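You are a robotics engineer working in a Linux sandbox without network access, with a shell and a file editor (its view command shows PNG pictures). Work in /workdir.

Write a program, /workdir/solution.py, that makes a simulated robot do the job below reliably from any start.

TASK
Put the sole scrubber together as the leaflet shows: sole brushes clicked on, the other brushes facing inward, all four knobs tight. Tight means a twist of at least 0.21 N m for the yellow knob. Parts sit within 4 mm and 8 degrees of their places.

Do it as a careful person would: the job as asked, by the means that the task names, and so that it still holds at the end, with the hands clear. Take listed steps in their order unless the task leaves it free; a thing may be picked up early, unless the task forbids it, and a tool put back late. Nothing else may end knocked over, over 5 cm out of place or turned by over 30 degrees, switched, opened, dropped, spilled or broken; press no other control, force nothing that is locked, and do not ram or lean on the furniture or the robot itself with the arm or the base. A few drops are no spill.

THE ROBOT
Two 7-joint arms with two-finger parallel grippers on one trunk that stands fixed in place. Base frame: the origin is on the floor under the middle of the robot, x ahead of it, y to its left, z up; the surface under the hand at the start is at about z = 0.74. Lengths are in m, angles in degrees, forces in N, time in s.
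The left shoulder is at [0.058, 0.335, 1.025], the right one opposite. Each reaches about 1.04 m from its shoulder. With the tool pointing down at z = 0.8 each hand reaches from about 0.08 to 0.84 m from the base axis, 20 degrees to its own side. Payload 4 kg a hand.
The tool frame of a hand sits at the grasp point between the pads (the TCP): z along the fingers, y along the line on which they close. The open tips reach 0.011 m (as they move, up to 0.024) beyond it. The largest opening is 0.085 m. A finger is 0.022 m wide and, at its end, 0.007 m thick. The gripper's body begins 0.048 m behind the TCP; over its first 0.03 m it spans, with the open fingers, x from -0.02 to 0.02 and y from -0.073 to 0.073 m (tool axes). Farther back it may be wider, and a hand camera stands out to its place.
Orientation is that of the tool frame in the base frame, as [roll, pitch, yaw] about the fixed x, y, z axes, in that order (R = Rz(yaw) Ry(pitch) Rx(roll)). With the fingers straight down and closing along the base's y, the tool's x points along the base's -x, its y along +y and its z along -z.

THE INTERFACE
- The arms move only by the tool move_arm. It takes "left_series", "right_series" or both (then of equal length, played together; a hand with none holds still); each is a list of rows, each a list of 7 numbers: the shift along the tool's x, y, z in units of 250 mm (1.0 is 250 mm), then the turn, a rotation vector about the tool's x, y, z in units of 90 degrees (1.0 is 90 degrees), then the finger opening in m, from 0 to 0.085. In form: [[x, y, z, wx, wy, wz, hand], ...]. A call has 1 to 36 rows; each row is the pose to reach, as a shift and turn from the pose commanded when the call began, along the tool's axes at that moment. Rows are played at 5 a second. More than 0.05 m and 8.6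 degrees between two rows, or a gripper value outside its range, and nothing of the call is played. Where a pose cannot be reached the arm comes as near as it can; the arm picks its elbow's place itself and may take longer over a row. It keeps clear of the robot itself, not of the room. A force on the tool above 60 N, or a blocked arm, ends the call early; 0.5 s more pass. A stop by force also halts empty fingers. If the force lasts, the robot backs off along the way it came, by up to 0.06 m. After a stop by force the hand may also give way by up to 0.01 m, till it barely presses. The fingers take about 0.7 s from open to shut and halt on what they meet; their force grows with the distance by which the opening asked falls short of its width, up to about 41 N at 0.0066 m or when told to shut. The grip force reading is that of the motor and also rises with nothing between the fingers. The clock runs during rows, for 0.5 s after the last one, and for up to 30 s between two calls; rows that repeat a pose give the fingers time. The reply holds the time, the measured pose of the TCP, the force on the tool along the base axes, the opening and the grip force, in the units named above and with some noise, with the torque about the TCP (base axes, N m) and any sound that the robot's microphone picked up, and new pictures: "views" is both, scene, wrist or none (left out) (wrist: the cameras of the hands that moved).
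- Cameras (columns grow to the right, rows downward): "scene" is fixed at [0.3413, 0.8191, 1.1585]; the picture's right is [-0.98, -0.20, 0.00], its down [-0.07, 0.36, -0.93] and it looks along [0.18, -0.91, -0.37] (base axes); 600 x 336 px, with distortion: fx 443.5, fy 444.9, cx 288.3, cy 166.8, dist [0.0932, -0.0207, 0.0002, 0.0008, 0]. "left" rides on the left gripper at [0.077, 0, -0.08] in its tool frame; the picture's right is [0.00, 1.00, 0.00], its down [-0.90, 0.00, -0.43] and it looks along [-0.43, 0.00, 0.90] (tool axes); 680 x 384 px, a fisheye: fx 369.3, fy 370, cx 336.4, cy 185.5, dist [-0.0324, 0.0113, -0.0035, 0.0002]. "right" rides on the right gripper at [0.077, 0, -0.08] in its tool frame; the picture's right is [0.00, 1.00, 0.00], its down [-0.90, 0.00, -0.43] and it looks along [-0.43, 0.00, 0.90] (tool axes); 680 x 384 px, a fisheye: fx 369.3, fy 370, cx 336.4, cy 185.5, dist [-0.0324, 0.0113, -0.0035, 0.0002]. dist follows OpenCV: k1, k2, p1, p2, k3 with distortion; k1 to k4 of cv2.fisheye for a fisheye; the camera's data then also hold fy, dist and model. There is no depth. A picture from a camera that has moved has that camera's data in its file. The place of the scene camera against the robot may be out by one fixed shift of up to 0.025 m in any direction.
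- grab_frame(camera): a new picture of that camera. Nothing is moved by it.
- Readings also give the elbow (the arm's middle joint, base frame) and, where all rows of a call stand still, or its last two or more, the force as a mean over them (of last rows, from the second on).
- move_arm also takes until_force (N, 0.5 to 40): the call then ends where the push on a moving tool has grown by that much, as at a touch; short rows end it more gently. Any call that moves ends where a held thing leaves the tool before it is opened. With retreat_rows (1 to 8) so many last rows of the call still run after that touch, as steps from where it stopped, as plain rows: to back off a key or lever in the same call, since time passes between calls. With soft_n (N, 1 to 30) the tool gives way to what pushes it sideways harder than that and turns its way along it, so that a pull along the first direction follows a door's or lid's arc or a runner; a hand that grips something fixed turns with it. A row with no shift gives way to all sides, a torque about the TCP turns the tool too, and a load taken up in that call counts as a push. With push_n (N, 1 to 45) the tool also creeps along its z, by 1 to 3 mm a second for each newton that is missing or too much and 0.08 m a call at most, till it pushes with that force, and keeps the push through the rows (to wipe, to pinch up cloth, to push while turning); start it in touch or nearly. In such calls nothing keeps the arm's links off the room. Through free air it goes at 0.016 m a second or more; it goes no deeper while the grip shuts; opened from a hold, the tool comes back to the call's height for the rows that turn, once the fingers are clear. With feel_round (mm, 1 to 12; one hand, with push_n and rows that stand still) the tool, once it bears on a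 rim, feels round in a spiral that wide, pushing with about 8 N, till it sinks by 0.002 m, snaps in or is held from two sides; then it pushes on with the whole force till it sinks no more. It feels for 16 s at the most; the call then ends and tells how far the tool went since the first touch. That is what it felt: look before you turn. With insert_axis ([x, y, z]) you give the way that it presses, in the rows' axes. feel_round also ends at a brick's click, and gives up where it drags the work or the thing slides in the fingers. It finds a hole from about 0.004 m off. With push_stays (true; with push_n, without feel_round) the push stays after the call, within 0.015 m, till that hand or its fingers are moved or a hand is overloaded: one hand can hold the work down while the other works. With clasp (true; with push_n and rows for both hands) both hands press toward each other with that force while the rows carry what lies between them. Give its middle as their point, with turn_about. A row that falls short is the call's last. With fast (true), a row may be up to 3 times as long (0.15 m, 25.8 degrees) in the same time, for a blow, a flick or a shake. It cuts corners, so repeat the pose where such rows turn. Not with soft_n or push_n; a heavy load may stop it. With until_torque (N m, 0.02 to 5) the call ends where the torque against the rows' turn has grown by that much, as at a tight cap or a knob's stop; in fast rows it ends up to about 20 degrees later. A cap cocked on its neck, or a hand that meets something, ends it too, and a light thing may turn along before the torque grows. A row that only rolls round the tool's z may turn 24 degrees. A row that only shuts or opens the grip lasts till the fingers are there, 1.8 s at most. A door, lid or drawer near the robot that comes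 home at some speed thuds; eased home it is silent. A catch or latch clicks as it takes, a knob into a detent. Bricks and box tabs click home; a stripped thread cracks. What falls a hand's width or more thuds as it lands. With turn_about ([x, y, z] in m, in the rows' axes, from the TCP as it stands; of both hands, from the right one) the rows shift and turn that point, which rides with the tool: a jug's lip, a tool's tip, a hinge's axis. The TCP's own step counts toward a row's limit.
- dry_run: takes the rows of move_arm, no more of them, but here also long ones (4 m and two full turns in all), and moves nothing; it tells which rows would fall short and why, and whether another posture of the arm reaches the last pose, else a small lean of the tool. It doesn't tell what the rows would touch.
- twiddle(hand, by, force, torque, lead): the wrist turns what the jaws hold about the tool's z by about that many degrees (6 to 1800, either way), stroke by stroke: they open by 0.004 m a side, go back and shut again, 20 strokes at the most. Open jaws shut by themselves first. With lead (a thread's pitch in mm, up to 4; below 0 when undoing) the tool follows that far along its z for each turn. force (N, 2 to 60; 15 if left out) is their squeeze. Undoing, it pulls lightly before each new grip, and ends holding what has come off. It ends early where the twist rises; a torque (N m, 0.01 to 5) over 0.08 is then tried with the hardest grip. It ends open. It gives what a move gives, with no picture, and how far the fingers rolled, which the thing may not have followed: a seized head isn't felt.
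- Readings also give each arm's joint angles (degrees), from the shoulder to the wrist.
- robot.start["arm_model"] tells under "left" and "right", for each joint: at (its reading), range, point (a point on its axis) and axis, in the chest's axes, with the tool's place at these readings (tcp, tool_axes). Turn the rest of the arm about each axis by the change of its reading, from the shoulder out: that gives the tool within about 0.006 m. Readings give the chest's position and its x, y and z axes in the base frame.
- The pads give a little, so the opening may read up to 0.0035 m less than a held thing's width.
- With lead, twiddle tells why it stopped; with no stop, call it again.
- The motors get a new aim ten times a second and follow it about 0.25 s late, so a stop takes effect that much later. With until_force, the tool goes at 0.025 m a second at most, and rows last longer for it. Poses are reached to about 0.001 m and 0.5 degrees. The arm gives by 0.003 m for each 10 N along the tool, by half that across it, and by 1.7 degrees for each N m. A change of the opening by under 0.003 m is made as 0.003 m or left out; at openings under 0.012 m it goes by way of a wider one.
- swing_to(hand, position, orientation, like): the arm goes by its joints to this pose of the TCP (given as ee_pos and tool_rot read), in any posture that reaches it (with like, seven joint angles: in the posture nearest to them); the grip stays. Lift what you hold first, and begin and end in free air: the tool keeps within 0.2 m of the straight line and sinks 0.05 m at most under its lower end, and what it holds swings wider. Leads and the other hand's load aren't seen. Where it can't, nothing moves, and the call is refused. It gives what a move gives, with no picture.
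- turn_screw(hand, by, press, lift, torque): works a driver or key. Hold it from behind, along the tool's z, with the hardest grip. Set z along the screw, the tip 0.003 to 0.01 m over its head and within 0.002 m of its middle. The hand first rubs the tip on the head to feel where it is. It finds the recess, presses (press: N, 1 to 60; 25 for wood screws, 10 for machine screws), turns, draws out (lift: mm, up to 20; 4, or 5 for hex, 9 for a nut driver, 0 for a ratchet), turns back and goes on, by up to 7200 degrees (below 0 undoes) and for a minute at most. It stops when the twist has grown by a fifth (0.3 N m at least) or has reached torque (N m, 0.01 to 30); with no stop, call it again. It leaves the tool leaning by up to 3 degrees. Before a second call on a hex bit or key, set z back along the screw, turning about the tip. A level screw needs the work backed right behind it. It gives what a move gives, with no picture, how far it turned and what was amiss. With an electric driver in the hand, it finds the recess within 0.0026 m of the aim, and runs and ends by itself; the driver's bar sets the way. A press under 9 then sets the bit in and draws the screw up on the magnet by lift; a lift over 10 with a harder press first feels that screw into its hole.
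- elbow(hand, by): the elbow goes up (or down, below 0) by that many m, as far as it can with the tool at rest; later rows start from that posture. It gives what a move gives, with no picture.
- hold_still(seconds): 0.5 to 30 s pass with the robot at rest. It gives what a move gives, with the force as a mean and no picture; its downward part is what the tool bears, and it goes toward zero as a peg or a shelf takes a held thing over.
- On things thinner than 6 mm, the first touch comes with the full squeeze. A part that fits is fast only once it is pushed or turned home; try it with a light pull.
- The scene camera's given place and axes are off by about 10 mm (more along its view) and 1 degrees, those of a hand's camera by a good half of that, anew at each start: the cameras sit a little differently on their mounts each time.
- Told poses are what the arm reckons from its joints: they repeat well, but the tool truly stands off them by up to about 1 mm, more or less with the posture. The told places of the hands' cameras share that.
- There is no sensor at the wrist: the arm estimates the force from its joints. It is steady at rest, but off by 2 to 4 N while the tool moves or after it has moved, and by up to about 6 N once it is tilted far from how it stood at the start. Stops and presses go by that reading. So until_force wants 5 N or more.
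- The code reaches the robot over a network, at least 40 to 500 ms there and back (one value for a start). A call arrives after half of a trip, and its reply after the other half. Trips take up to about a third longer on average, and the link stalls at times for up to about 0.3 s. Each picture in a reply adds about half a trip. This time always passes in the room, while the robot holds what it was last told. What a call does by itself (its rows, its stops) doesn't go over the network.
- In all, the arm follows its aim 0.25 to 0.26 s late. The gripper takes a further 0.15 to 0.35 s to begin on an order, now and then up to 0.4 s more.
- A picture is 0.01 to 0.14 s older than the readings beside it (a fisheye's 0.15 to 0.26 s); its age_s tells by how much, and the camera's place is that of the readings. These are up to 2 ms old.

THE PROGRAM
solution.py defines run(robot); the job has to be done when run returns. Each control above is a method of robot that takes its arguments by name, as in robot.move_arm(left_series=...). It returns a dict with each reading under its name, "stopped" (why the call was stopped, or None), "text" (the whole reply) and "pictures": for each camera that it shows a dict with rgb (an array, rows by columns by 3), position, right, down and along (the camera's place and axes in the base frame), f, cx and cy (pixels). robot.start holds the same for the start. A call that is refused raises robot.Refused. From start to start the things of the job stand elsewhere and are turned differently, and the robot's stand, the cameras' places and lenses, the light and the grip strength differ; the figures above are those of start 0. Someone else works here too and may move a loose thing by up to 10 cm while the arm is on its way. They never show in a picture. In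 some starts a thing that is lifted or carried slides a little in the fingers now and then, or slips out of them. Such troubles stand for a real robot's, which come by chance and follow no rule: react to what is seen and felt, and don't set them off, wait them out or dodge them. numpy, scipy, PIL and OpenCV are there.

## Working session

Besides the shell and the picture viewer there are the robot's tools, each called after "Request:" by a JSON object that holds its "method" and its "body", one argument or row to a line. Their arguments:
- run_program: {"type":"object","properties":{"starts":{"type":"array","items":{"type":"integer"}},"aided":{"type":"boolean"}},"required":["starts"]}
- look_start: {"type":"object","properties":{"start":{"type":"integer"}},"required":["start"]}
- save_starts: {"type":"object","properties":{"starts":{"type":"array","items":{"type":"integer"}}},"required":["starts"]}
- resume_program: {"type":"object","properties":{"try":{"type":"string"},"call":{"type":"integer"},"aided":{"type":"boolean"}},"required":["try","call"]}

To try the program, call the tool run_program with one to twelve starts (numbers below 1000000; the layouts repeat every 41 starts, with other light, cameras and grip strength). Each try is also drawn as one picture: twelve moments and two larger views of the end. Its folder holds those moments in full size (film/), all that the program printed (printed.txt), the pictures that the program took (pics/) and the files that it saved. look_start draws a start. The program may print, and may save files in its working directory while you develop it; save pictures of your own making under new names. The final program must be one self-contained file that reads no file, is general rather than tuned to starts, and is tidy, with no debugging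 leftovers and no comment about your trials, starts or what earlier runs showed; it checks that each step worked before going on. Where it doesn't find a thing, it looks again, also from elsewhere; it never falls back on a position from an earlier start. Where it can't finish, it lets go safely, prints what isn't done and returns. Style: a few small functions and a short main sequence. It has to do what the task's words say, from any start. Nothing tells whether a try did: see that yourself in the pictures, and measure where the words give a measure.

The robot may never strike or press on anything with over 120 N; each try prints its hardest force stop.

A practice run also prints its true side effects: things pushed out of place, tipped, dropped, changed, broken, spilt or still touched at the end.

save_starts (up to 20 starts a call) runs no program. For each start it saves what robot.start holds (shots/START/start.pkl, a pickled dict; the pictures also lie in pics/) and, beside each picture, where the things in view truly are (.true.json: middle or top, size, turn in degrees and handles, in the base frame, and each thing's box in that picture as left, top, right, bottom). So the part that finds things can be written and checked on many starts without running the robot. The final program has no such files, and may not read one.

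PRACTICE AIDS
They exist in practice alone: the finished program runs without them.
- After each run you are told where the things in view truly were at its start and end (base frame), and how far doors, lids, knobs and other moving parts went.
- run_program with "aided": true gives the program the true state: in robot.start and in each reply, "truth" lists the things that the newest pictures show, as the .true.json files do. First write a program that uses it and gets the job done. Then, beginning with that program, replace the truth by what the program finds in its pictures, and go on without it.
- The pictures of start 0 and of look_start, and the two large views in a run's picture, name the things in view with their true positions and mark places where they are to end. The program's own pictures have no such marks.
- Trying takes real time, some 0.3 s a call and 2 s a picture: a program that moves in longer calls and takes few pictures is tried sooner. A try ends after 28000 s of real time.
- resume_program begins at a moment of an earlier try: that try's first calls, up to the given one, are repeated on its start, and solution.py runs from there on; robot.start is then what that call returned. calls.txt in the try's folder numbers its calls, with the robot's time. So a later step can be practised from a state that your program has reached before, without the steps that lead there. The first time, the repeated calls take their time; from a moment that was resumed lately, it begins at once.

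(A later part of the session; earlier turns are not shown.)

View /workdir/dev/a.png

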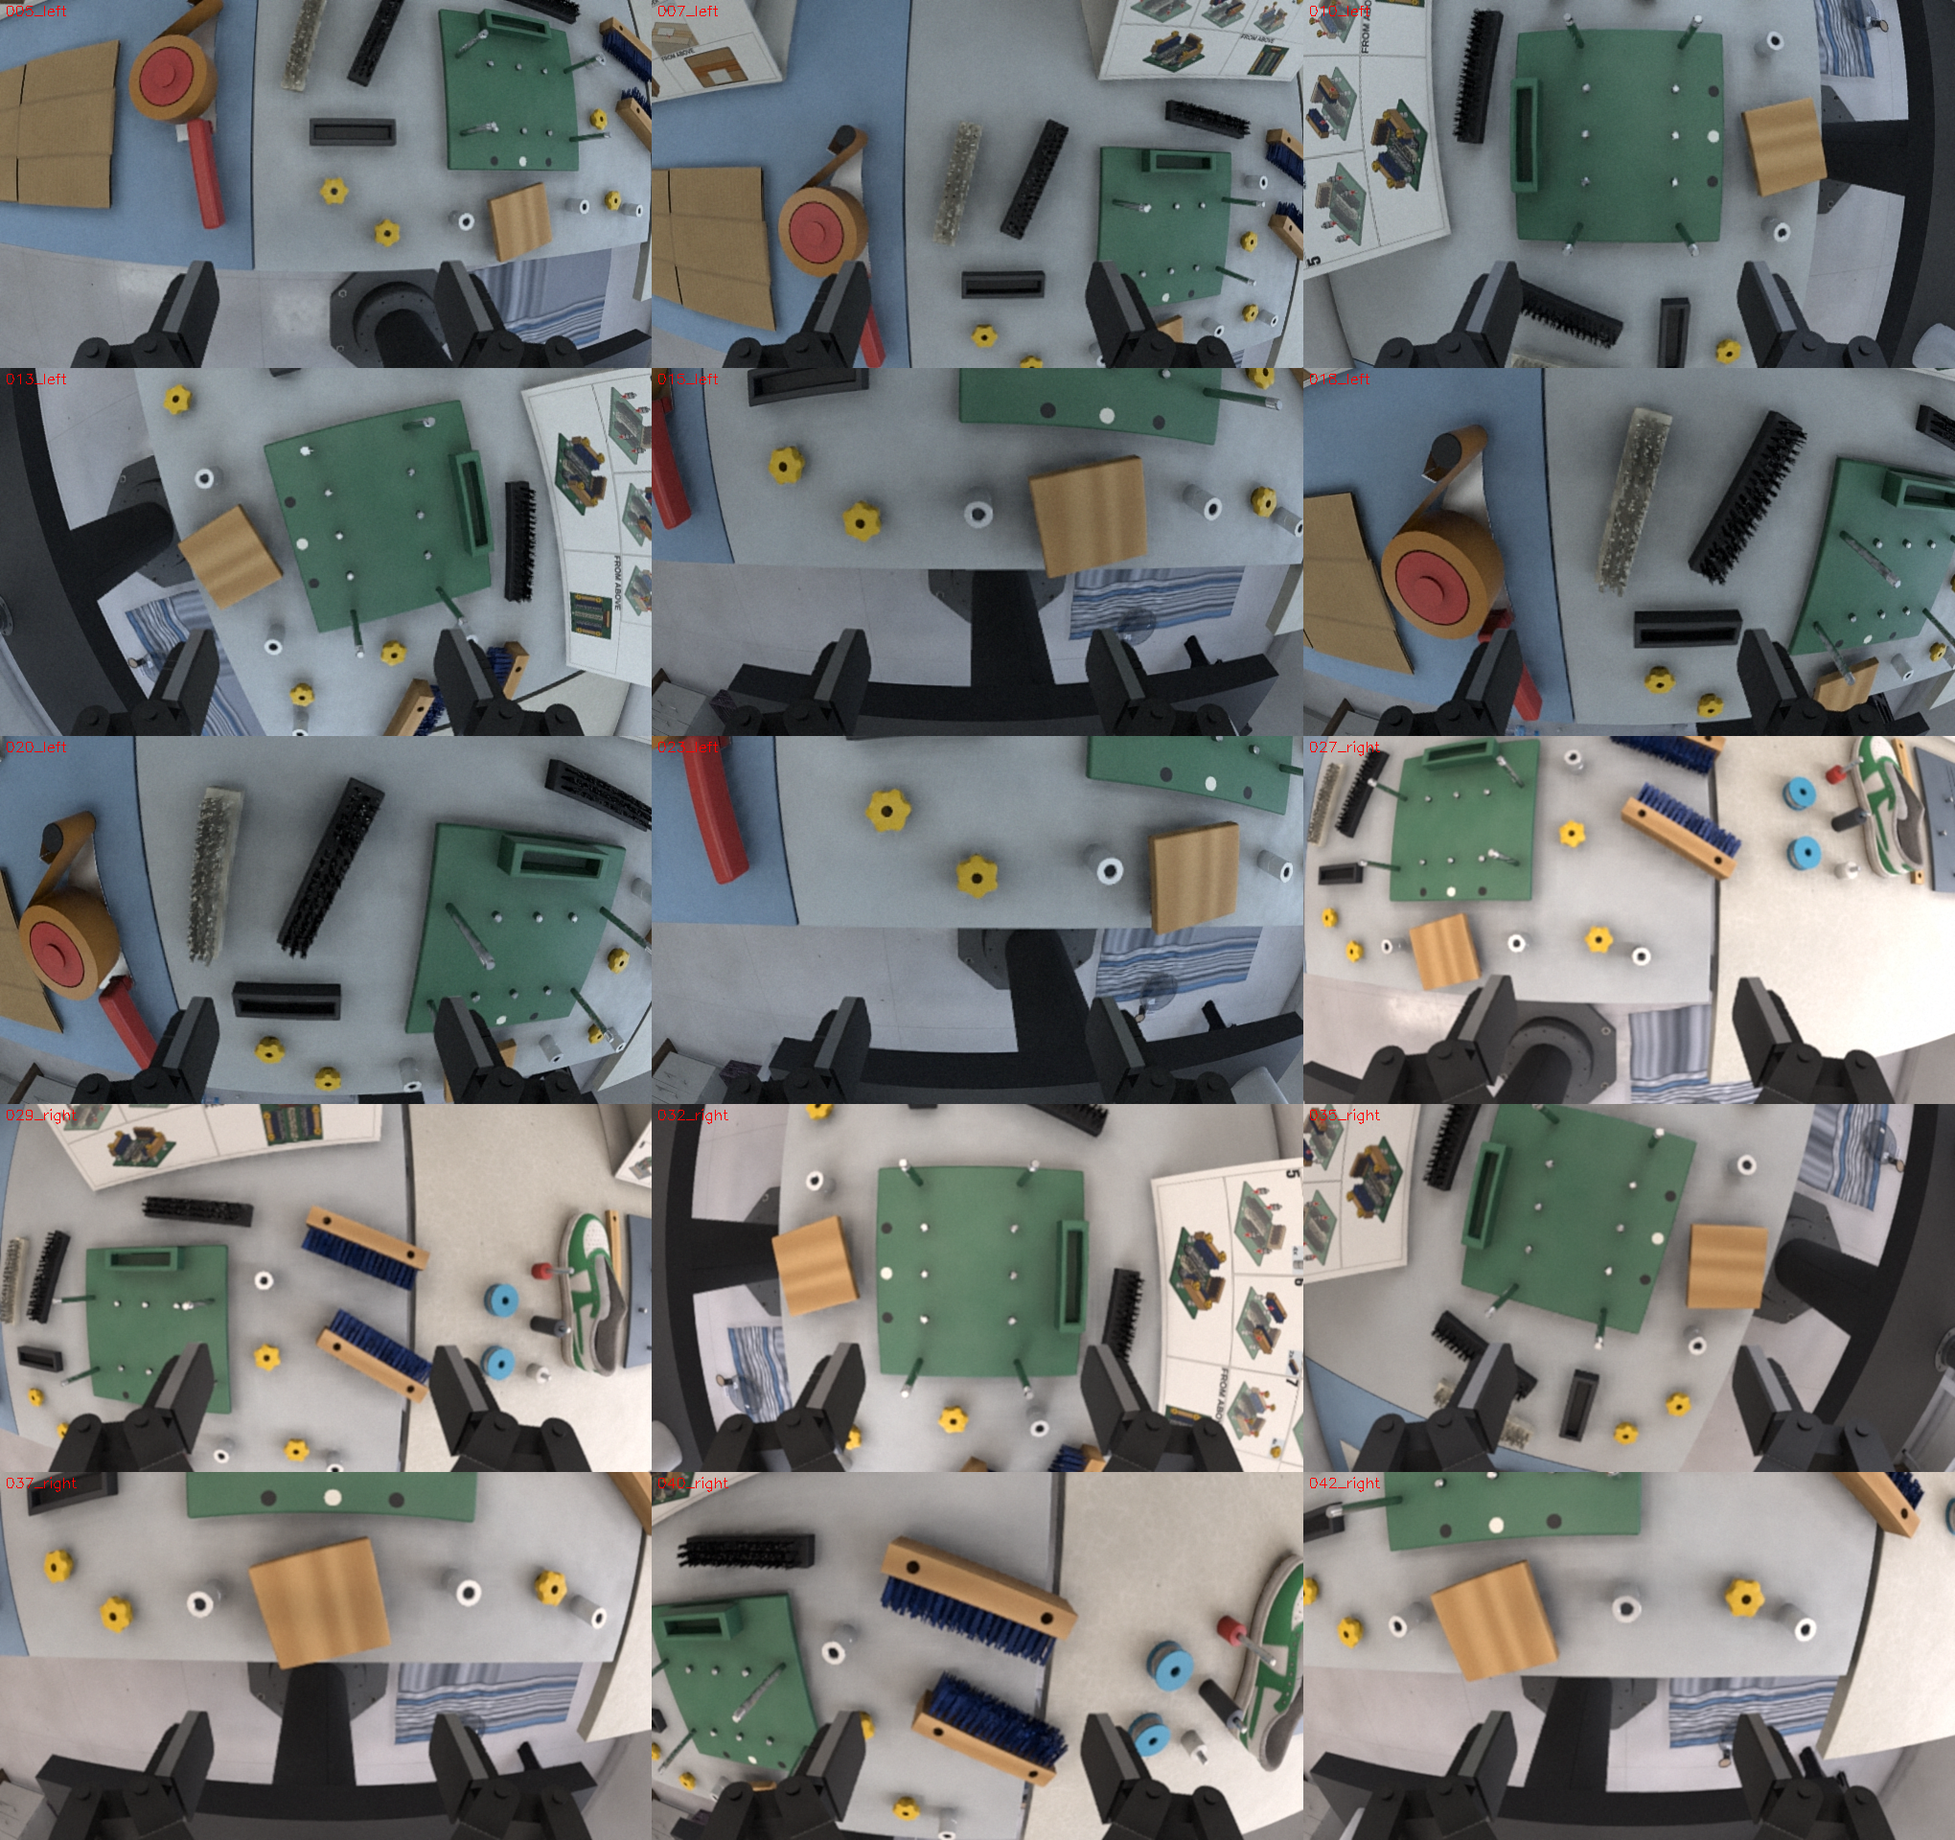

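Request:
{"method": "run_program", "body": {
  "starts": [41,1,5,7,9,13,14,57,19,23],
  "aided": true
}}

```text
start 41: the program ran to its end; ended at 95 s after 35 calls; force stops 0; side effects: none; picture: runs/019_start41/film.png
truly, at the start (base frame, m): scrubber base middle [0.565, 0.001, 0.792], turned -92.0 degrees; red toe brush middle [0.452, 0.184, 0.756], turned 87.0 degrees; blue side brush middle [0.591, -0.2, 0.76], turned -96.0 degrees; blue side brush middle [0.555, -0.29, 0.76], turned -101.0 degrees; spacer sleeve middle [0.412, 0.073, 0.759], turned -18.0 degrees; spacer sleeve middle [0.427, 0.294, 0.759], turned 124.0 degrees; spacer sleeve middle [0.393, -0.076, 0.759], turned 144.0 degrees; spacer sleeve middle [0.456, -0.185, 0.759], turned 54.0 degrees; black sole brush middle [0.721, 0.108, 0.758], turned -9.0 degrees; cream sole brush middle [0.697, 0.294, 0.758], turned 87.0 degrees; black sole brush middle [0.646, 0.23, 0.758], turned 99.0 degrees; yellow knob middle [0.408, -0.015, 0.75], turned 108.0 degrees; yellow knob middle [0.368, 0.289, 0.75], turned 4.0 degrees; yellow knob middle [0.411, -0.287, 0.75], turned 41.0 degrees; yellow knob middle [0.718, -0.195, 0.75], turned -89.0 degrees; red tape gun middle [0.547, 0.424, 0.769], turned 10.0 degrees
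truly, at the end (base frame, m): scrubber base middle [0.565, 0.001, 0.792], turned -92.0 degrees; red toe brush middle [0.452, 0.184, 0.756], turned 87.0 degrees; blue side brush middle [0.591, -0.2, 0.76], turned -96.0 degrees; blue side brush middle [0.555, -0.29, 0.76], turned -101.0 degrees; spacer sleeve middle [0.412, 0.073, 0.759], turned -18.0 degrees; spacer sleeve middle [0.427, 0.294, 0.759], turned 124.0 degrees; spacer sleeve middle [0.393, -0.076, 0.759], turned 144.0 degrees; spacer sleeve middle [0.456, -0.185, 0.759], turned 54.0 degrees; black sole brush middle [0.721, 0.108, 0.758], turned -9.0 degrees; cream sole brush middle [0.697, 0.294, 0.758], turned 87.0 degrees; black sole brush middle [0.646, 0.23, 0.758], turned 99.0 degrees; yellow knob middle [0.408, -0.015, 0.75], turned 108.0 degrees; yellow knob middle [0.368, 0.289, 0.75], turned 4.0 degrees; yellow knob middle [0.411, -0.287, 0.75], turned 41.0 degrees; yellow knob middle [0.718, -0.195, 0.75], turned -89.0 degrees; short white post middle [0.515, -0.56, 0.764], turned 90.0 degrees
truly, parts that move: brown carton right bottom flap turns from 90 (shut) to 0 (open) degrees: -0 at the start, -0 to -0 on the way, -0 at the end

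start 1: the program ran to its end; ended at 85 s after 35 calls; force stops 0; side effects: none; picture: runs/019_start1/film.png
truly, at the start (base frame, m): scrubber base middle [0.622, 0.027, 0.792], turned -170.0 degrees; red toe brush middle [0.458, 0.226, 0.757], turned -172.0 degrees; blue side brush middle [0.637, -0.157, 0.76], turned -91.0 degrees; blue side brush middle [0.631, -0.259, 0.76], turned 76.0 degrees; spacer sleeve middle [0.427, -0.007, 0.759], turned -18.0 degrees; spacer sleeve middle [0.401, -0.107, 0.759], turned 128.0 degrees; spacer sleeve middle [0.531, -0.135, 0.759], turned -1.0 degrees; spacer sleeve middle [0.374, 0.2, 0.759], turned 34.0 degrees; black sole brush middle [0.66, 0.199, 0.758], turned -88.0 degrees; cream sole brush middle [0.619, 0.314, 0.758], turned 98.0 degrees; black sole brush middle [0.642, 0.252, 0.758], turned -83.0 degrees; yellow knob middle [0.43, 0.339, 0.75], turned 26.0 degrees; yellow knob middle [0.37, 0.343, 0.75], turned 171.0 degrees; yellow knob middle [0.51, -0.217, 0.75], turned 22.0 degrees; yellow knob middle [0.407, 0.105, 0.75], turned 27.0 degrees; red tape gun middle [0.547, 0.474, 0.769], turned 10.0 degrees
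truly, at the end (base frame, m): scrubber base middle [0.622, 0.027, 0.792], turned -170.0 degrees; red toe brush middle [0.458, 0.226, 0.757], turned -172.0 degrees; blue side brush middle [0.637, -0.157, 0.76], turned -91.0 degrees; blue side brush middle [0.631, -0.259, 0.76], turned 76.0 degrees; spacer sleeve middle [0.427, -0.007, 0.759], turned -18.0 degrees; spacer sleeve middle [0.401, -0.107, 0.759], turned 128.0 degrees; spacer sleeve middle [0.531, -0.135, 0.759], turned -1.0 degrees; spacer sleeve middle [0.374, 0.2, 0.759], turned 34.0 degrees; black sole brush middle [0.66, 0.199, 0.758], turned -88.0 degrees; cream sole brush middle [0.619, 0.314, 0.758], turned 98.0 degrees; black sole brush middle [0.642, 0.252, 0.758], turned -83.0 degrees; yellow knob middle [0.43, 0.339, 0.75], turned 26.0 degrees; yellow knob middle [0.37, 0.343, 0.75], turned 171.0 degrees; yellow knob middle [0.51, -0.217, 0.75], turned 22.0 degrees; yellow knob middle [0.407, 0.105, 0.75], turned 27.0 degrees; short white post middle [0.515, -0.51, 0.764], turned 90.0 degrees

start 5: the program ran to its end; ended at 87 s after 35 calls; force stops 0; side effects: none; picture: runs/019_start5/film.png
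truly, at the start (base frame, m): scrubber base middle [0.678, 0.03, 0.792], turned -90.0 degrees; red toe brush middle [0.604, 0.265, 0.786], turned -90.0 degrees; blue side brush middle [0.73, -0.168, 0.76], turned -98.0 degrees; blue side brush middle [0.637, -0.297, 0.76], turned -148.0 degrees; spacer sleeve middle [0.528, 0.256, 0.759], turned -43.0 degrees; spacer sleeve middle [0.521, 0.147, 0.759], turned 156.0 degrees; spacer sleeve middle [0.532, -0.208, 0.759], turned 11.0 degrees; spacer sleeve middle [0.49, -0.12, 0.759], turned -165.0 degrees; black sole brush middle [0.713, 0.186, 0.758], turned -100.0 degrees; cream sole brush middle [0.762, 0.334, 0.758], turned -94.0 degrees; black sole brush middle [0.771, 0.278, 0.758], turned -96.0 degrees; yellow knob middle [0.478, 0.26, 0.75], turned 112.0 degrees; yellow knob middle [0.493, 0.201, 0.75], turned 119.0 degrees; yellow knob middle [0.484, 0.004, 0.75], turned -32.0 degrees; yellow knob middle [0.581, -0.177, 0.75], turned 174.0 degrees; brown carton right bottom flap middle [0.558, 0.67, 0.744], turned to -0.0 degrees (shut 90.0, open 0.0)
truly, at the end (base frame, m): scrubber base middle [0.678, 0.03, 0.792], turned -90.0 degrees; red toe brush middle [0.604, 0.265, 0.786], turned -90.0 degrees; blue side brush middle [0.73, -0.168, 0.76], turned -98.0 degrees; blue side brush middle [0.637, -0.297, 0.76], turned -148.0 degrees; spacer sleeve middle [0.528, 0.256, 0.759], turned -43.0 degrees; spacer sleeve middle [0.521, 0.147, 0.759], turned 156.0 degrees; spacer sleeve middle [0.532, -0.208, 0.759], turned 11.0 degrees; spacer sleeve middle [0.49, -0.12, 0.759], turned -165.0 degrees; black sole brush middle [0.713, 0.186, 0.758], turned -100.0 degrees; cream sole brush middle [0.762,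 0.334, 0.758], turned -94.0 degrees; black sole brush middle [0.771, 0.278, 0.758], turned -96.0 degrees; yellow knob middle [0.478, 0.26, 0.75], turned 112.0 degrees; yellow knob middle [0.493, 0.201, 0.75], turned 119.0 degrees; yellow knob middle [0.484, 0.004, 0.75], turned -32.0 degrees; yellow knob middle [0.581, -0.177, 0.75], turned 174.0 degrees; short white post middle [0.615, -0.51, 0.764], turned 90.0 degrees
truly, parts that move: brown carton right bottom flap turns from 90 (shut) to 0 (open) degrees: -0 at the start, -0 to -0 on the way, -0 at the end

start 7: the program ran to its end; ended at 97 s after 33 calls; force stops 0; side effects: none; picture: runs/019_start7/film.png
truly, at the start (base frame, m): scrubber base middle [0.662, -0.078, 0.792], turned -90.0 degrees; red toe brush middle [0.546, 0.068, 0.756], turned -1.0 degrees; blue side brush middle [0.687, -0.253, 0.76], turned -93.0 degrees; blue side brush middle [0.753, -0.402, 0.76], turned 50.0 degrees; spacer sleeve middle [0.544, -0.227, 0.759], turned -31.0 degrees; spacer sleeve middle [0.482, -0.15, 0.759], turned -28.0 degrees; spacer sleeve middle [0.545, -0.315, 0.759], turned -134.0 degrees; spacer sleeve middle [0.437, -0.045, 0.759], turned -132.0 degrees; black sole brush middle [0.692, 0.085, 0.758], turned -93.0 degrees; cream sole brush middle [0.687, 0.247, 0.758], turned -88.0 degrees; black sole brush middle [0.71, 0.14, 0.758], turned -86.0 degrees; yellow knob middle [0.429, 0.149, 0.75], turned -8.0 degrees; yellow knob middle [0.498, 0.181, 0.75], turned -128.0 degrees; yellow knob middle [0.441, -0.202, 0.75], turned 21.0 degrees; yellow knob middle [0.446, -0.344, 0.75], turned -12.0 degrees; lace spool middle [0.585, -0.54, 0.752], turned 90.0 degrees
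truly, at the end (base frame, m): scrubber base middle [0.662, -0.078, 0.792], turned -90.0 degrees; red toe brush middle [0.546, 0.068, 0.756], turned -1.0 degrees; blue side brush middle [0.687, -0.253, 0.76], turned -93.0 degrees; blue side brush middle [0.753, -0.402, 0.76], turned 50.0 degrees; spacer sleeve middle [0.544, -0.227, 0.759], turned -31.0 degrees; spacer sleeve middle [0.482, -0.15, 0.759], turned -28.0 degrees; spacer sleeve middle [0.545, -0.315, 0.759], turned -134.0 degrees; spacer sleeve middle [0.437, -0.045, 0.759], turned -132.0 degrees; black sole brush middle [0.692, 0.085, 0.758], turned -93.0 degrees; cream sole brush middle [0.687, 0.247, 0.758], turned -88.0 degrees; black sole brush middle [0.71, 0.14, 0.758], turned -86.0 degrees; yellow knob middle [0.429, 0.149, 0.75], turned -8.0 degrees; yellow knob middle [0.498, 0.181, 0.75], turned -128.0 degrees; yellow knob middle [0.441, -0.202, 0.75], turned 21.0 degrees; yellow knob middle [0.446, -0.344, 0.75], turned -12.0 degrees; brown carton right bottom flap middle [0.508, 0.57, 0.744], turned to -0.0 degrees (shut 90.0, open 0.0)
truly, parts that move: brown carton right bottom flap turns from 90 (shut) to 0 (open) degrees: -0 at the start, -0 to -0 on the way, -0 at the end

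start 9: the program ran to its end; ended at 97 s after 35 calls; force stops 0; side effects: none; picture: runs/019_start9/film.png
truly, at the start (base frame, m): scrubber base middle [0.615, -0.124, 0.792], turned -88.0 degrees; red toe brush middle [0.437, 0.102, 0.756], turned 100.0 degrees; blue side brush middle [0.68, -0.312, 0.76], turned -92.0 degrees; blue side brush middle [0.663, -0.448, 0.76], turned 172.0 degrees; spacer sleeve middle [0.663, 0.102, 0.759], turned 158.0 degrees; spacer sleeve middle [0.469, -0.144, 0.759], turned -167.0 degrees; spacer sleeve middle [0.424, -0.139, 0.759], turned 62.0 degrees; spacer sleeve middle [0.433, -0.317, 0.759], turned 77.0 degrees; black sole brush middle [0.706, 0.045, 0.758], turned -90.0 degrees; cream sole brush middle [0.693, 0.173, 0.758], turned -84.0 degrees; black sole brush middle [0.794, 0.102, 0.758], turned -97.0 degrees; yellow knob middle [0.502, 0.196, 0.75], turned -35.0 degrees; yellow knob middle [0.443, -0.048, 0.75], turned -171.0 degrees; yellow knob middle [0.543, -0.299, 0.75], turned -169.0 degrees; yellow knob middle [0.442, -0.227, 0.75], turned -151.0 degrees; red tape gun middle [0.597, 0.324, 0.769], turned 10.0 degrees
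truly, at the end (base frame, m): scrubber base middle [0.615, -0.124, 0.792], turned -88.0 degrees; red toe brush middle [0.437, 0.102, 0.756], turned 100.0 degrees; blue side brush middle [0.68, -0.312, 0.76], turned -92.0 degrees; blue side brush middle [0.663, -0.448, 0.76], turned 172.0 degrees; spacer sleeve middle [0.663, 0.102, 0.759], turned 158.0 degrees; spacer sleeve middle [0.469, -0.144, 0.759], turned -167.0 degrees; spacer sleeve middle [0.424, -0.139, 0.759], turned 62.0 degrees; spacer sleeve middle [0.433, -0.317, 0.759], turned 77.0 degrees; black sole brush middle [0.706, 0.045, 0.758], turned -90.0 degrees; cream sole brush middle [0.693, 0.173, 0.758], turned -84.0 degrees; black sole brush middle [0.794, 0.102, 0.758], turned -97.0 degrees; yellow knob middle [0.502, 0.196, 0.75], turned -35.0 degrees; yellow knob middle [0.443, -0.048, 0.75], turned -171.0 degrees; yellow knob middle [0.543, -0.299, 0.75], turned -169.0 degrees; yellow knob middle [0.442, -0.227, 0.75], turned -151.0 degrees; brown carton back bottom flap middle [0.504, 0.555, 0.751], turned to 0.0 degrees (shut 90.0, open 0.0)
truly, parts that move: brown carton back bottom flap turns from 90 (shut) to 0 (open) degrees: 0 at the start, 0 to 0 on the way, 0 at the end

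start 13: the program ran to its end; ended at 87 s after 35 calls; force stops 0; side effects: none; picture: runs/019_start13/film.png
truly, at the start (base frame, m): scrubber base middle [0.641, -0.085, 0.792], turned -87.0 degrees; red toe brush middle [0.595, 0.089, 0.757], turned 7.0 degrees; blue side brush middle [0.715, -0.258, 0.76], turned -80.0 degrees; blue side brush middle [0.708, -0.398, 0.76], turned 173.0 degrees; spacer sleeve middle [0.523, 0.25, 0.759], turned 174.0 degrees; spacer sleeve middle [0.483, 0.03, 0.759], turned 6.0 degrees; spacer sleeve middle [0.513, -0.375, 0.759], turned -57.0 degrees; spacer sleeve middle [0.455, 0.204, 0.759], turned -41.0 degrees; black sole brush middle [0.757, 0.093, 0.758], turned -77.0 degrees; cream sole brush middle [0.767, 0.214, 0.758], turned -80.0 degrees; black sole brush middle [0.688, 0.155, 0.758], turned -88.0 degrees; yellow knob middle [0.64, 0.242, 0.75], turned -20.0 degrees; yellow knob middle [0.461, -0.117, 0.75], turned -89.0 degrees; yellow knob middle [0.427, -0.319, 0.75], turned 113.0 degrees; yellow knob middle [0.493, -0.256, 0.75], turned -164.0 degrees; lace spool middle [0.585, -0.54, 0.752], turned 90.0 degrees
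truly, at the end (base frame, m): scrubber base middle [0.641, -0.085, 0.792], turned -87.0 degrees; red toe brush middle [0.595, 0.089, 0.757], turned 7.0 degrees; blue side brush middle [0.715, -0.258, 0.76], turned -80.0 degrees; blue side brush middle [0.708, -0.398, 0.76], turned 173.0 degrees; spacer sleeve middle [0.523, 0.25, 0.759], turned 174.0 degrees; spacer sleeve middle [0.483, 0.03, 0.759], turned 6.0 degrees; spacer sleeve middle [0.513, -0.375, 0.759], turned -57.0 degrees; spacer sleeve middle [0.455, 0.204, 0.759], turned -41.0 degrees; black sole brush middle [0.757, 0.093, 0.758], turned -77.0 degrees; cream sole brush middle [0.767, 0.214, 0.758], turned -80.0 degrees; black sole brush middle [0.688, 0.155, 0.758], turned -88.0 degrees; yellow knob middle [0.64, 0.242, 0.75], turned -20.0 degrees; yellow knob middle [0.461, -0.117, 0.75], turned -89.0 degrees; yellow knob middle [0.427, -0.319, 0.75], turned 113.0 degrees; yellow knob middle [0.493, -0.256, 0.75], turned -164.0 degrees; brown carton right bottom flap middle [0.508, 0.57, 0.744], turned to -0.0 degrees (shut 90.0, open 0.0)
truly, parts that move: brown carton right bottom flap turns from 90 (shut) to 0 (open) degrees: -0 at the start, -0 to -0 on the way, -0 at the end

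start 14: the program ran to its end; ended at 90 s after 35 calls; force stops 0; side effects: none; picture: runs/019_start14/film.png
truly, at the start (base frame, m): scrubber base middle [0.676, 0.072, 0.792], turned -88.0 degrees; red toe brush middle [0.583, 0.353, 0.758], turned -108.0 degrees; blue side brush middle [0.701, -0.106, 0.76], turned -78.0 degrees; blue side brush middle [0.685, -0.238, 0.76], turned 144.0 degrees; spacer sleeve middle [0.52, 0.153, 0.759], turned 131.0 degrees; spacer sleeve middle [0.507, -0.137, 0.759], turned 37.0 degrees; spacer sleeve middle [0.519, 0.211, 0.759], turned 103.0 degrees; spacer sleeve middle [0.822, -0.041, 0.759], turned 131.0 degrees; black sole brush middle [0.727, 0.252, 0.758], turned -88.0 degrees; cream sole brush middle [0.802, 0.368, 0.758], turned -92.0 degrees; black sole brush middle [0.771, 0.309, 0.758], turned -81.0 degrees; yellow knob middle [0.568, 0.236, 0.75], turned -121.0 degrees; yellow knob middle [0.475, 0.393, 0.75], turned -97.0 degrees; yellow knob middle [0.552, -0.197, 0.75], turned -39.0 degrees; yellow knob middle [0.502, 0.0, 0.75], turned -56.0 degrees
truly, at the end (base frame, m): scrubber base middle [0.676, 0.072, 0.792], turned -88.0 degrees; red toe brush middle [0.583, 0.353, 0.758], turned -108.0 degrees; blue side brush middle [0.701, -0.106, 0.76], turned -78.0 degrees; blue side brush middle [0.685, -0.238, 0.76], turned 144.0 degrees; spacer sleeve middle [0.52, 0.153, 0.759], turned 131.0 degrees; spacer sleeve middle [0.507, -0.137, 0.759], turned 37.0 degrees; spacer sleeve middle [0.519, 0.211, 0.759], turned 103.0 degrees; spacer sleeve middle [0.822, -0.041, 0.759], turned 131.0 degrees; black sole brush middle [0.727, 0.252, 0.758], turned -88.0 degrees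; cream sole brush middle [0.802, 0.368, 0.758], turned -92.0 degrees; black sole brush middle [0.771, 0.309, 0.758], turned -81.0 degrees; yellow knob middle [0.568, 0.236, 0.75], turned -121.0 degrees; yellow knob middle [0.475, 0.393, 0.75], turned -97.0 degrees; yellow knob middle [0.552, -0.197, 0.75], turned -39.0 degrees; yellow knob middle [0.502, 0.0, 0.75], turned -56.0 degrees; short white post middle [0.615, -0.46, 0.764], turned 90.0 degrees

start 57: the program ran to its end; ended at 88 s after 35 calls; force stops 0; side effects: none; picture: runs/019_start57/film.png
truly, at the start (base frame, m): scrubber base middle [0.578, 0.03, 0.792], turned -90.0 degrees; red toe brush middle [0.427, 0.257, 0.756], turned -27.0 degrees; blue side brush middle [0.659, -0.149, 0.76], turned 104.0 degrees; blue side brush middle [0.643, -0.287, 0.76], turned 167.0 degrees; spacer sleeve middle [0.408, -0.098, 0.759], turned 13.0 degrees; spacer sleeve middle [0.434, 0.148, 0.759], turned 38.0 degrees; spacer sleeve middle [0.436, 0.036, 0.759], turned 102.0 degrees; spacer sleeve middle [0.525, -0.226, 0.759], turned -129.0 degrees; black sole brush middle [0.638, 0.195, 0.758], turned -92.0 degrees; cream sole brush middle [0.773, 0.296, 0.758], turned 120.0 degrees; black sole brush middle [0.722, 0.087, 0.758], turned 1.0 degrees; yellow knob middle [0.627, 0.257, 0.75], turned -121.0 degrees; yellow knob middle [0.434, 0.342, 0.75], turned 139.0 degrees; yellow knob middle [0.405, -0.15, 0.75], turned 165.0 degrees; yellow knob middle [0.398, -0.224, 0.75], turned 52.0 degrees
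truly, at the end (base frame, m): scrubber base middle [0.578, 0.03, 0.792], turned -90.0 degrees; red toe brush middle [0.427, 0.257, 0.756], turned -27.0 degrees; blue side brush middle [0.659, -0.149, 0.76], turned 104.0 degrees; blue side brush middle [0.643, -0.287, 0.76], turned 167.0 degrees; spacer sleeve middle [0.408, -0.098, 0.759], turned 13.0 degrees; spacer sleeve middle [0.434, 0.148, 0.759], turned 38.0 degrees; spacer sleeve middle [0.436, 0.036, 0.759], turned 102.0 degrees; spacer sleeve middle [0.525, -0.226, 0.759], turned -129.0 degrees; black sole brush middle [0.638, 0.195, 0.758], turned -92.0 degrees; cream sole brush middle [0.773, 0.296, 0.758], turned 120.0 degrees; black sole brush middle [0.722, 0.087, 0.758], turned 1.0 degrees; yellow knob middle [0.627, 0.257, 0.75], turned -121.0 degrees; yellow knob middle [0.434, 0.342, 0.75], turned 139.0 degrees; yellow knob middle [0.405, -0.15, 0.75], turned 165.0 degrees; yellow knob middle [0.398, -0.224, 0.75], turned 52.0 degrees; short white post middle [0.515, -0.51, 0.764], turned 90.0 degrees

start 19: the program ran to its end; ended at 96 s after 35 calls; force stops 0; side effects: none; picture: runs/019_start19/film.png
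truly, at the start (base frame, m): scrubber base middle [0.653, -0.068, 0.792], turned -87.0 degrees; red toe brush middle [0.604, 0.165, 0.786], turned -90.0 degrees; blue side brush middle [0.601, -0.253, 0.76], turned -82.0 degrees; blue side brush middle [0.592, -0.395, 0.76], turned -164.0 degrees; spacer sleeve middle [0.551, 0.197, 0.759], turned 114.0 degrees; spacer sleeve middle [0.54, 0.137, 0.759], turned 173.0 degrees; spacer sleeve middle [0.478, -0.231, 0.759], turned 96.0 degrees; spacer sleeve middle [0.49, -0.319, 0.759], turned -119.0 degrees; black sole brush middle [0.731, 0.095, 0.758], turned -89.0 degrees; cream sole brush middle [0.742, 0.245, 0.758], turned -84.0 degrees; black sole brush middle [0.742, 0.191, 0.758], turned -92.0 degrees; yellow knob middle [0.468, -0.083, 0.75], turned 17.0 degrees; yellow knob middle [0.547, 0.083, 0.75], turned 4.0 degrees; yellow knob middle [0.503, -0.15, 0.75], turned -10.0 degrees; yellow knob middle [0.734, -0.319, 0.75], turned -163.0 degrees; lace spool middle [0.635, -0.54, 0.752], turned 90.0 degrees
truly, at the end (base frame, m): scrubber base middle [0.653, -0.068, 0.792], turned -87.0 degrees; red toe brush middle [0.604, 0.165, 0.786], turned -90.0 degrees; blue side brush middle [0.601, -0.253, 0.76], turned -82.0 degrees; blue side brush middle [0.592, -0.395, 0.76], turned -164.0 degrees; spacer sleeve middle [0.551, 0.197, 0.759], turned 114.0 degrees; spacer sleeve middle [0.54, 0.137, 0.759], turned 173.0 degrees; spacer sleeve middle [0.478, -0.231, 0.759], turned 96.0 degrees; spacer sleeve middle [0.49, -0.319, 0.759], turned -119.0 degrees; black sole brush middle [0.731, 0.095, 0.758], turned -89.0 degrees; cream sole brush middle [0.742, 0.245, 0.758], turned -84.0 degrees; black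 sole brush middle [0.742, 0.191, 0.758], turned -92.0 degrees; yellow knob middle [0.468, -0.083, 0.75], turned 17.0 degrees; yellow knob middle [0.547, 0.083, 0.75], turned 4.0 degrees; yellow knob middle [0.503, -0.15, 0.75], turned -10.0 degrees; yellow knob middle [0.734, -0.319, 0.75], turned -163.0 degrees; brown carton right bottom flap middle [0.558, 0.57, 0.744], turned to -0.0 degrees (shut 90.0, open 0.0)
truly, parts that move: brown carton right bottom flap turns from 90 (shut) to 0 (open) degrees: -0 at the start, -0 to -0 on the way, -0 at the end

start 23: the program ran to its end; ended at 95 s after 35 calls; force stops 0; side effects: none; picture: runs/019_start23/film.png
truly, at the start (base frame, m): scrubber base middle [0.681, -0.072, 0.792], turned -88.0 degrees; red toe brush middle [0.588, 0.211, 0.77], turned 112.0 degrees; blue side brush middle [0.779, -0.238, 0.76], turned -84.0 degrees; blue side brush middle [0.817, -0.369, 0.76], turned -164.0 degrees; spacer sleeve middle [0.598, 0.085, 0.759], turned -122.0 degrees; spacer sleeve middle [0.829, -0.044, 0.759], turned 63.0 degrees; spacer sleeve middle [0.476, 0.109, 0.759], turned 135.0 degrees; spacer sleeve middle [0.667, -0.223, 0.759], turned -171.0 degrees; black sole brush middle [0.732, 0.103, 0.758], turned -95.0 degrees; cream sole brush middle [0.709, 0.253, 0.758], turned -89.0 degrees; black sole brush middle [0.749, 0.187, 0.758], turned -86.0 degrees; yellow knob middle [0.527, 0.111, 0.75], turned -60.0 degrees; yellow knob middle [0.501, 0.197, 0.75], turned -61.0 degrees; yellow knob middle [0.514, 0.017, 0.75], turned 85.0 degrees; yellow knob middle [0.512, -0.205, 0.75], turned 88.0 degrees; lace spool middle [0.635, -0.54, 0.752], turned 90.0 degrees
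truly, at the end (base frame, m): scrubber base middle [0.681, -0.072, 0.792], turned -88.0 degrees; red toe brush middle [0.588, 0.211, 0.77], turned 112.0 degrees; blue side brush middle [0.779, -0.238, 0.76], turned -84.0 degrees; blue side brush middle [0.817, -0.369, 0.76], turned -164.0 degrees; spacer sleeve middle [0.598, 0.085, 0.759], turned -122.0 degrees; spacer sleeve middle [0.829, -0.044, 0.759], turned 63.0 degrees; spacer sleeve middle [0.476, 0.109, 0.759], turned 135.0 degrees; spacer sleeve middle [0.667, -0.223, 0.759], turned -171.0 degrees; black sole brush middle [0.732, 0.103, 0.758], turned -95.0 degrees; cream sole brush middle [0.709, 0.253, 0.758], turned -89.0 degrees; black sole brush middle [0.749, 0.187, 0.758], turned -86.0 degrees; yellow knob middle [0.527, 0.111, 0.75], turned -60.0 degrees; yellow knob middle [0.501, 0.197, 0.75], turned -61.0 degrees; yellow knob middle [0.514, 0.017, 0.75], turned 85.0 degrees; yellow knob middle [0.512, -0.205, 0.75], turned 88.0 degrees; brown carton right bottom flap middle [0.558, 0.57, 0.744], turned to -0.0 degrees (shut 90.0, open 0.0)
truly, parts that move: brown carton right bottom flap turns from 90 (shut) to 0 (open) degrees: -0 at the start, -0 to -0 on the way, -0 at the end
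```

```bash
cd /workdir; mkdir -p data; for d in runs/018_* runs/019_*; do cp $d/pics.pkl data/s${d##*start}.pkl; done; ls data
```

```text
s1.pkl
s13.pkl
s14.pkl
s19.pkl
s23.pkl
s3.pkl
s41.pkl
s5.pkl
s57.pkl
s7.pkl
s9.pkl
```

```bash
cd /workdir; cat > dev/t2.py <<'EOF'
import pickle,glob,cv2,numpy as np
ims=[]
for f in sorted(glob.glob('data/*.pkl')):
    D=pickle.load(open(f,'rb'))
    for side in('left','right'):
        v=[d for d in D if d['side']==side and d['tag']=='survey'][1]
        im=cv2.resize(v['rgb'][...,::-1],(497,280),interpolation=cv2.INTER_AREA); cv2.putText(im,f[5:-4],(5,16),0,.6,(0,0,255),2); ims.append(im)
while len(ims)%4: ims.append(ims[0]*0)
cv2.imwrite('dev/a.png',np.vstack([np.hstack(ims[i:i+4]) for i in range(0,len(ims),4)]))
EOF
python3 dev/t2.py
```

```text
(no output)
```

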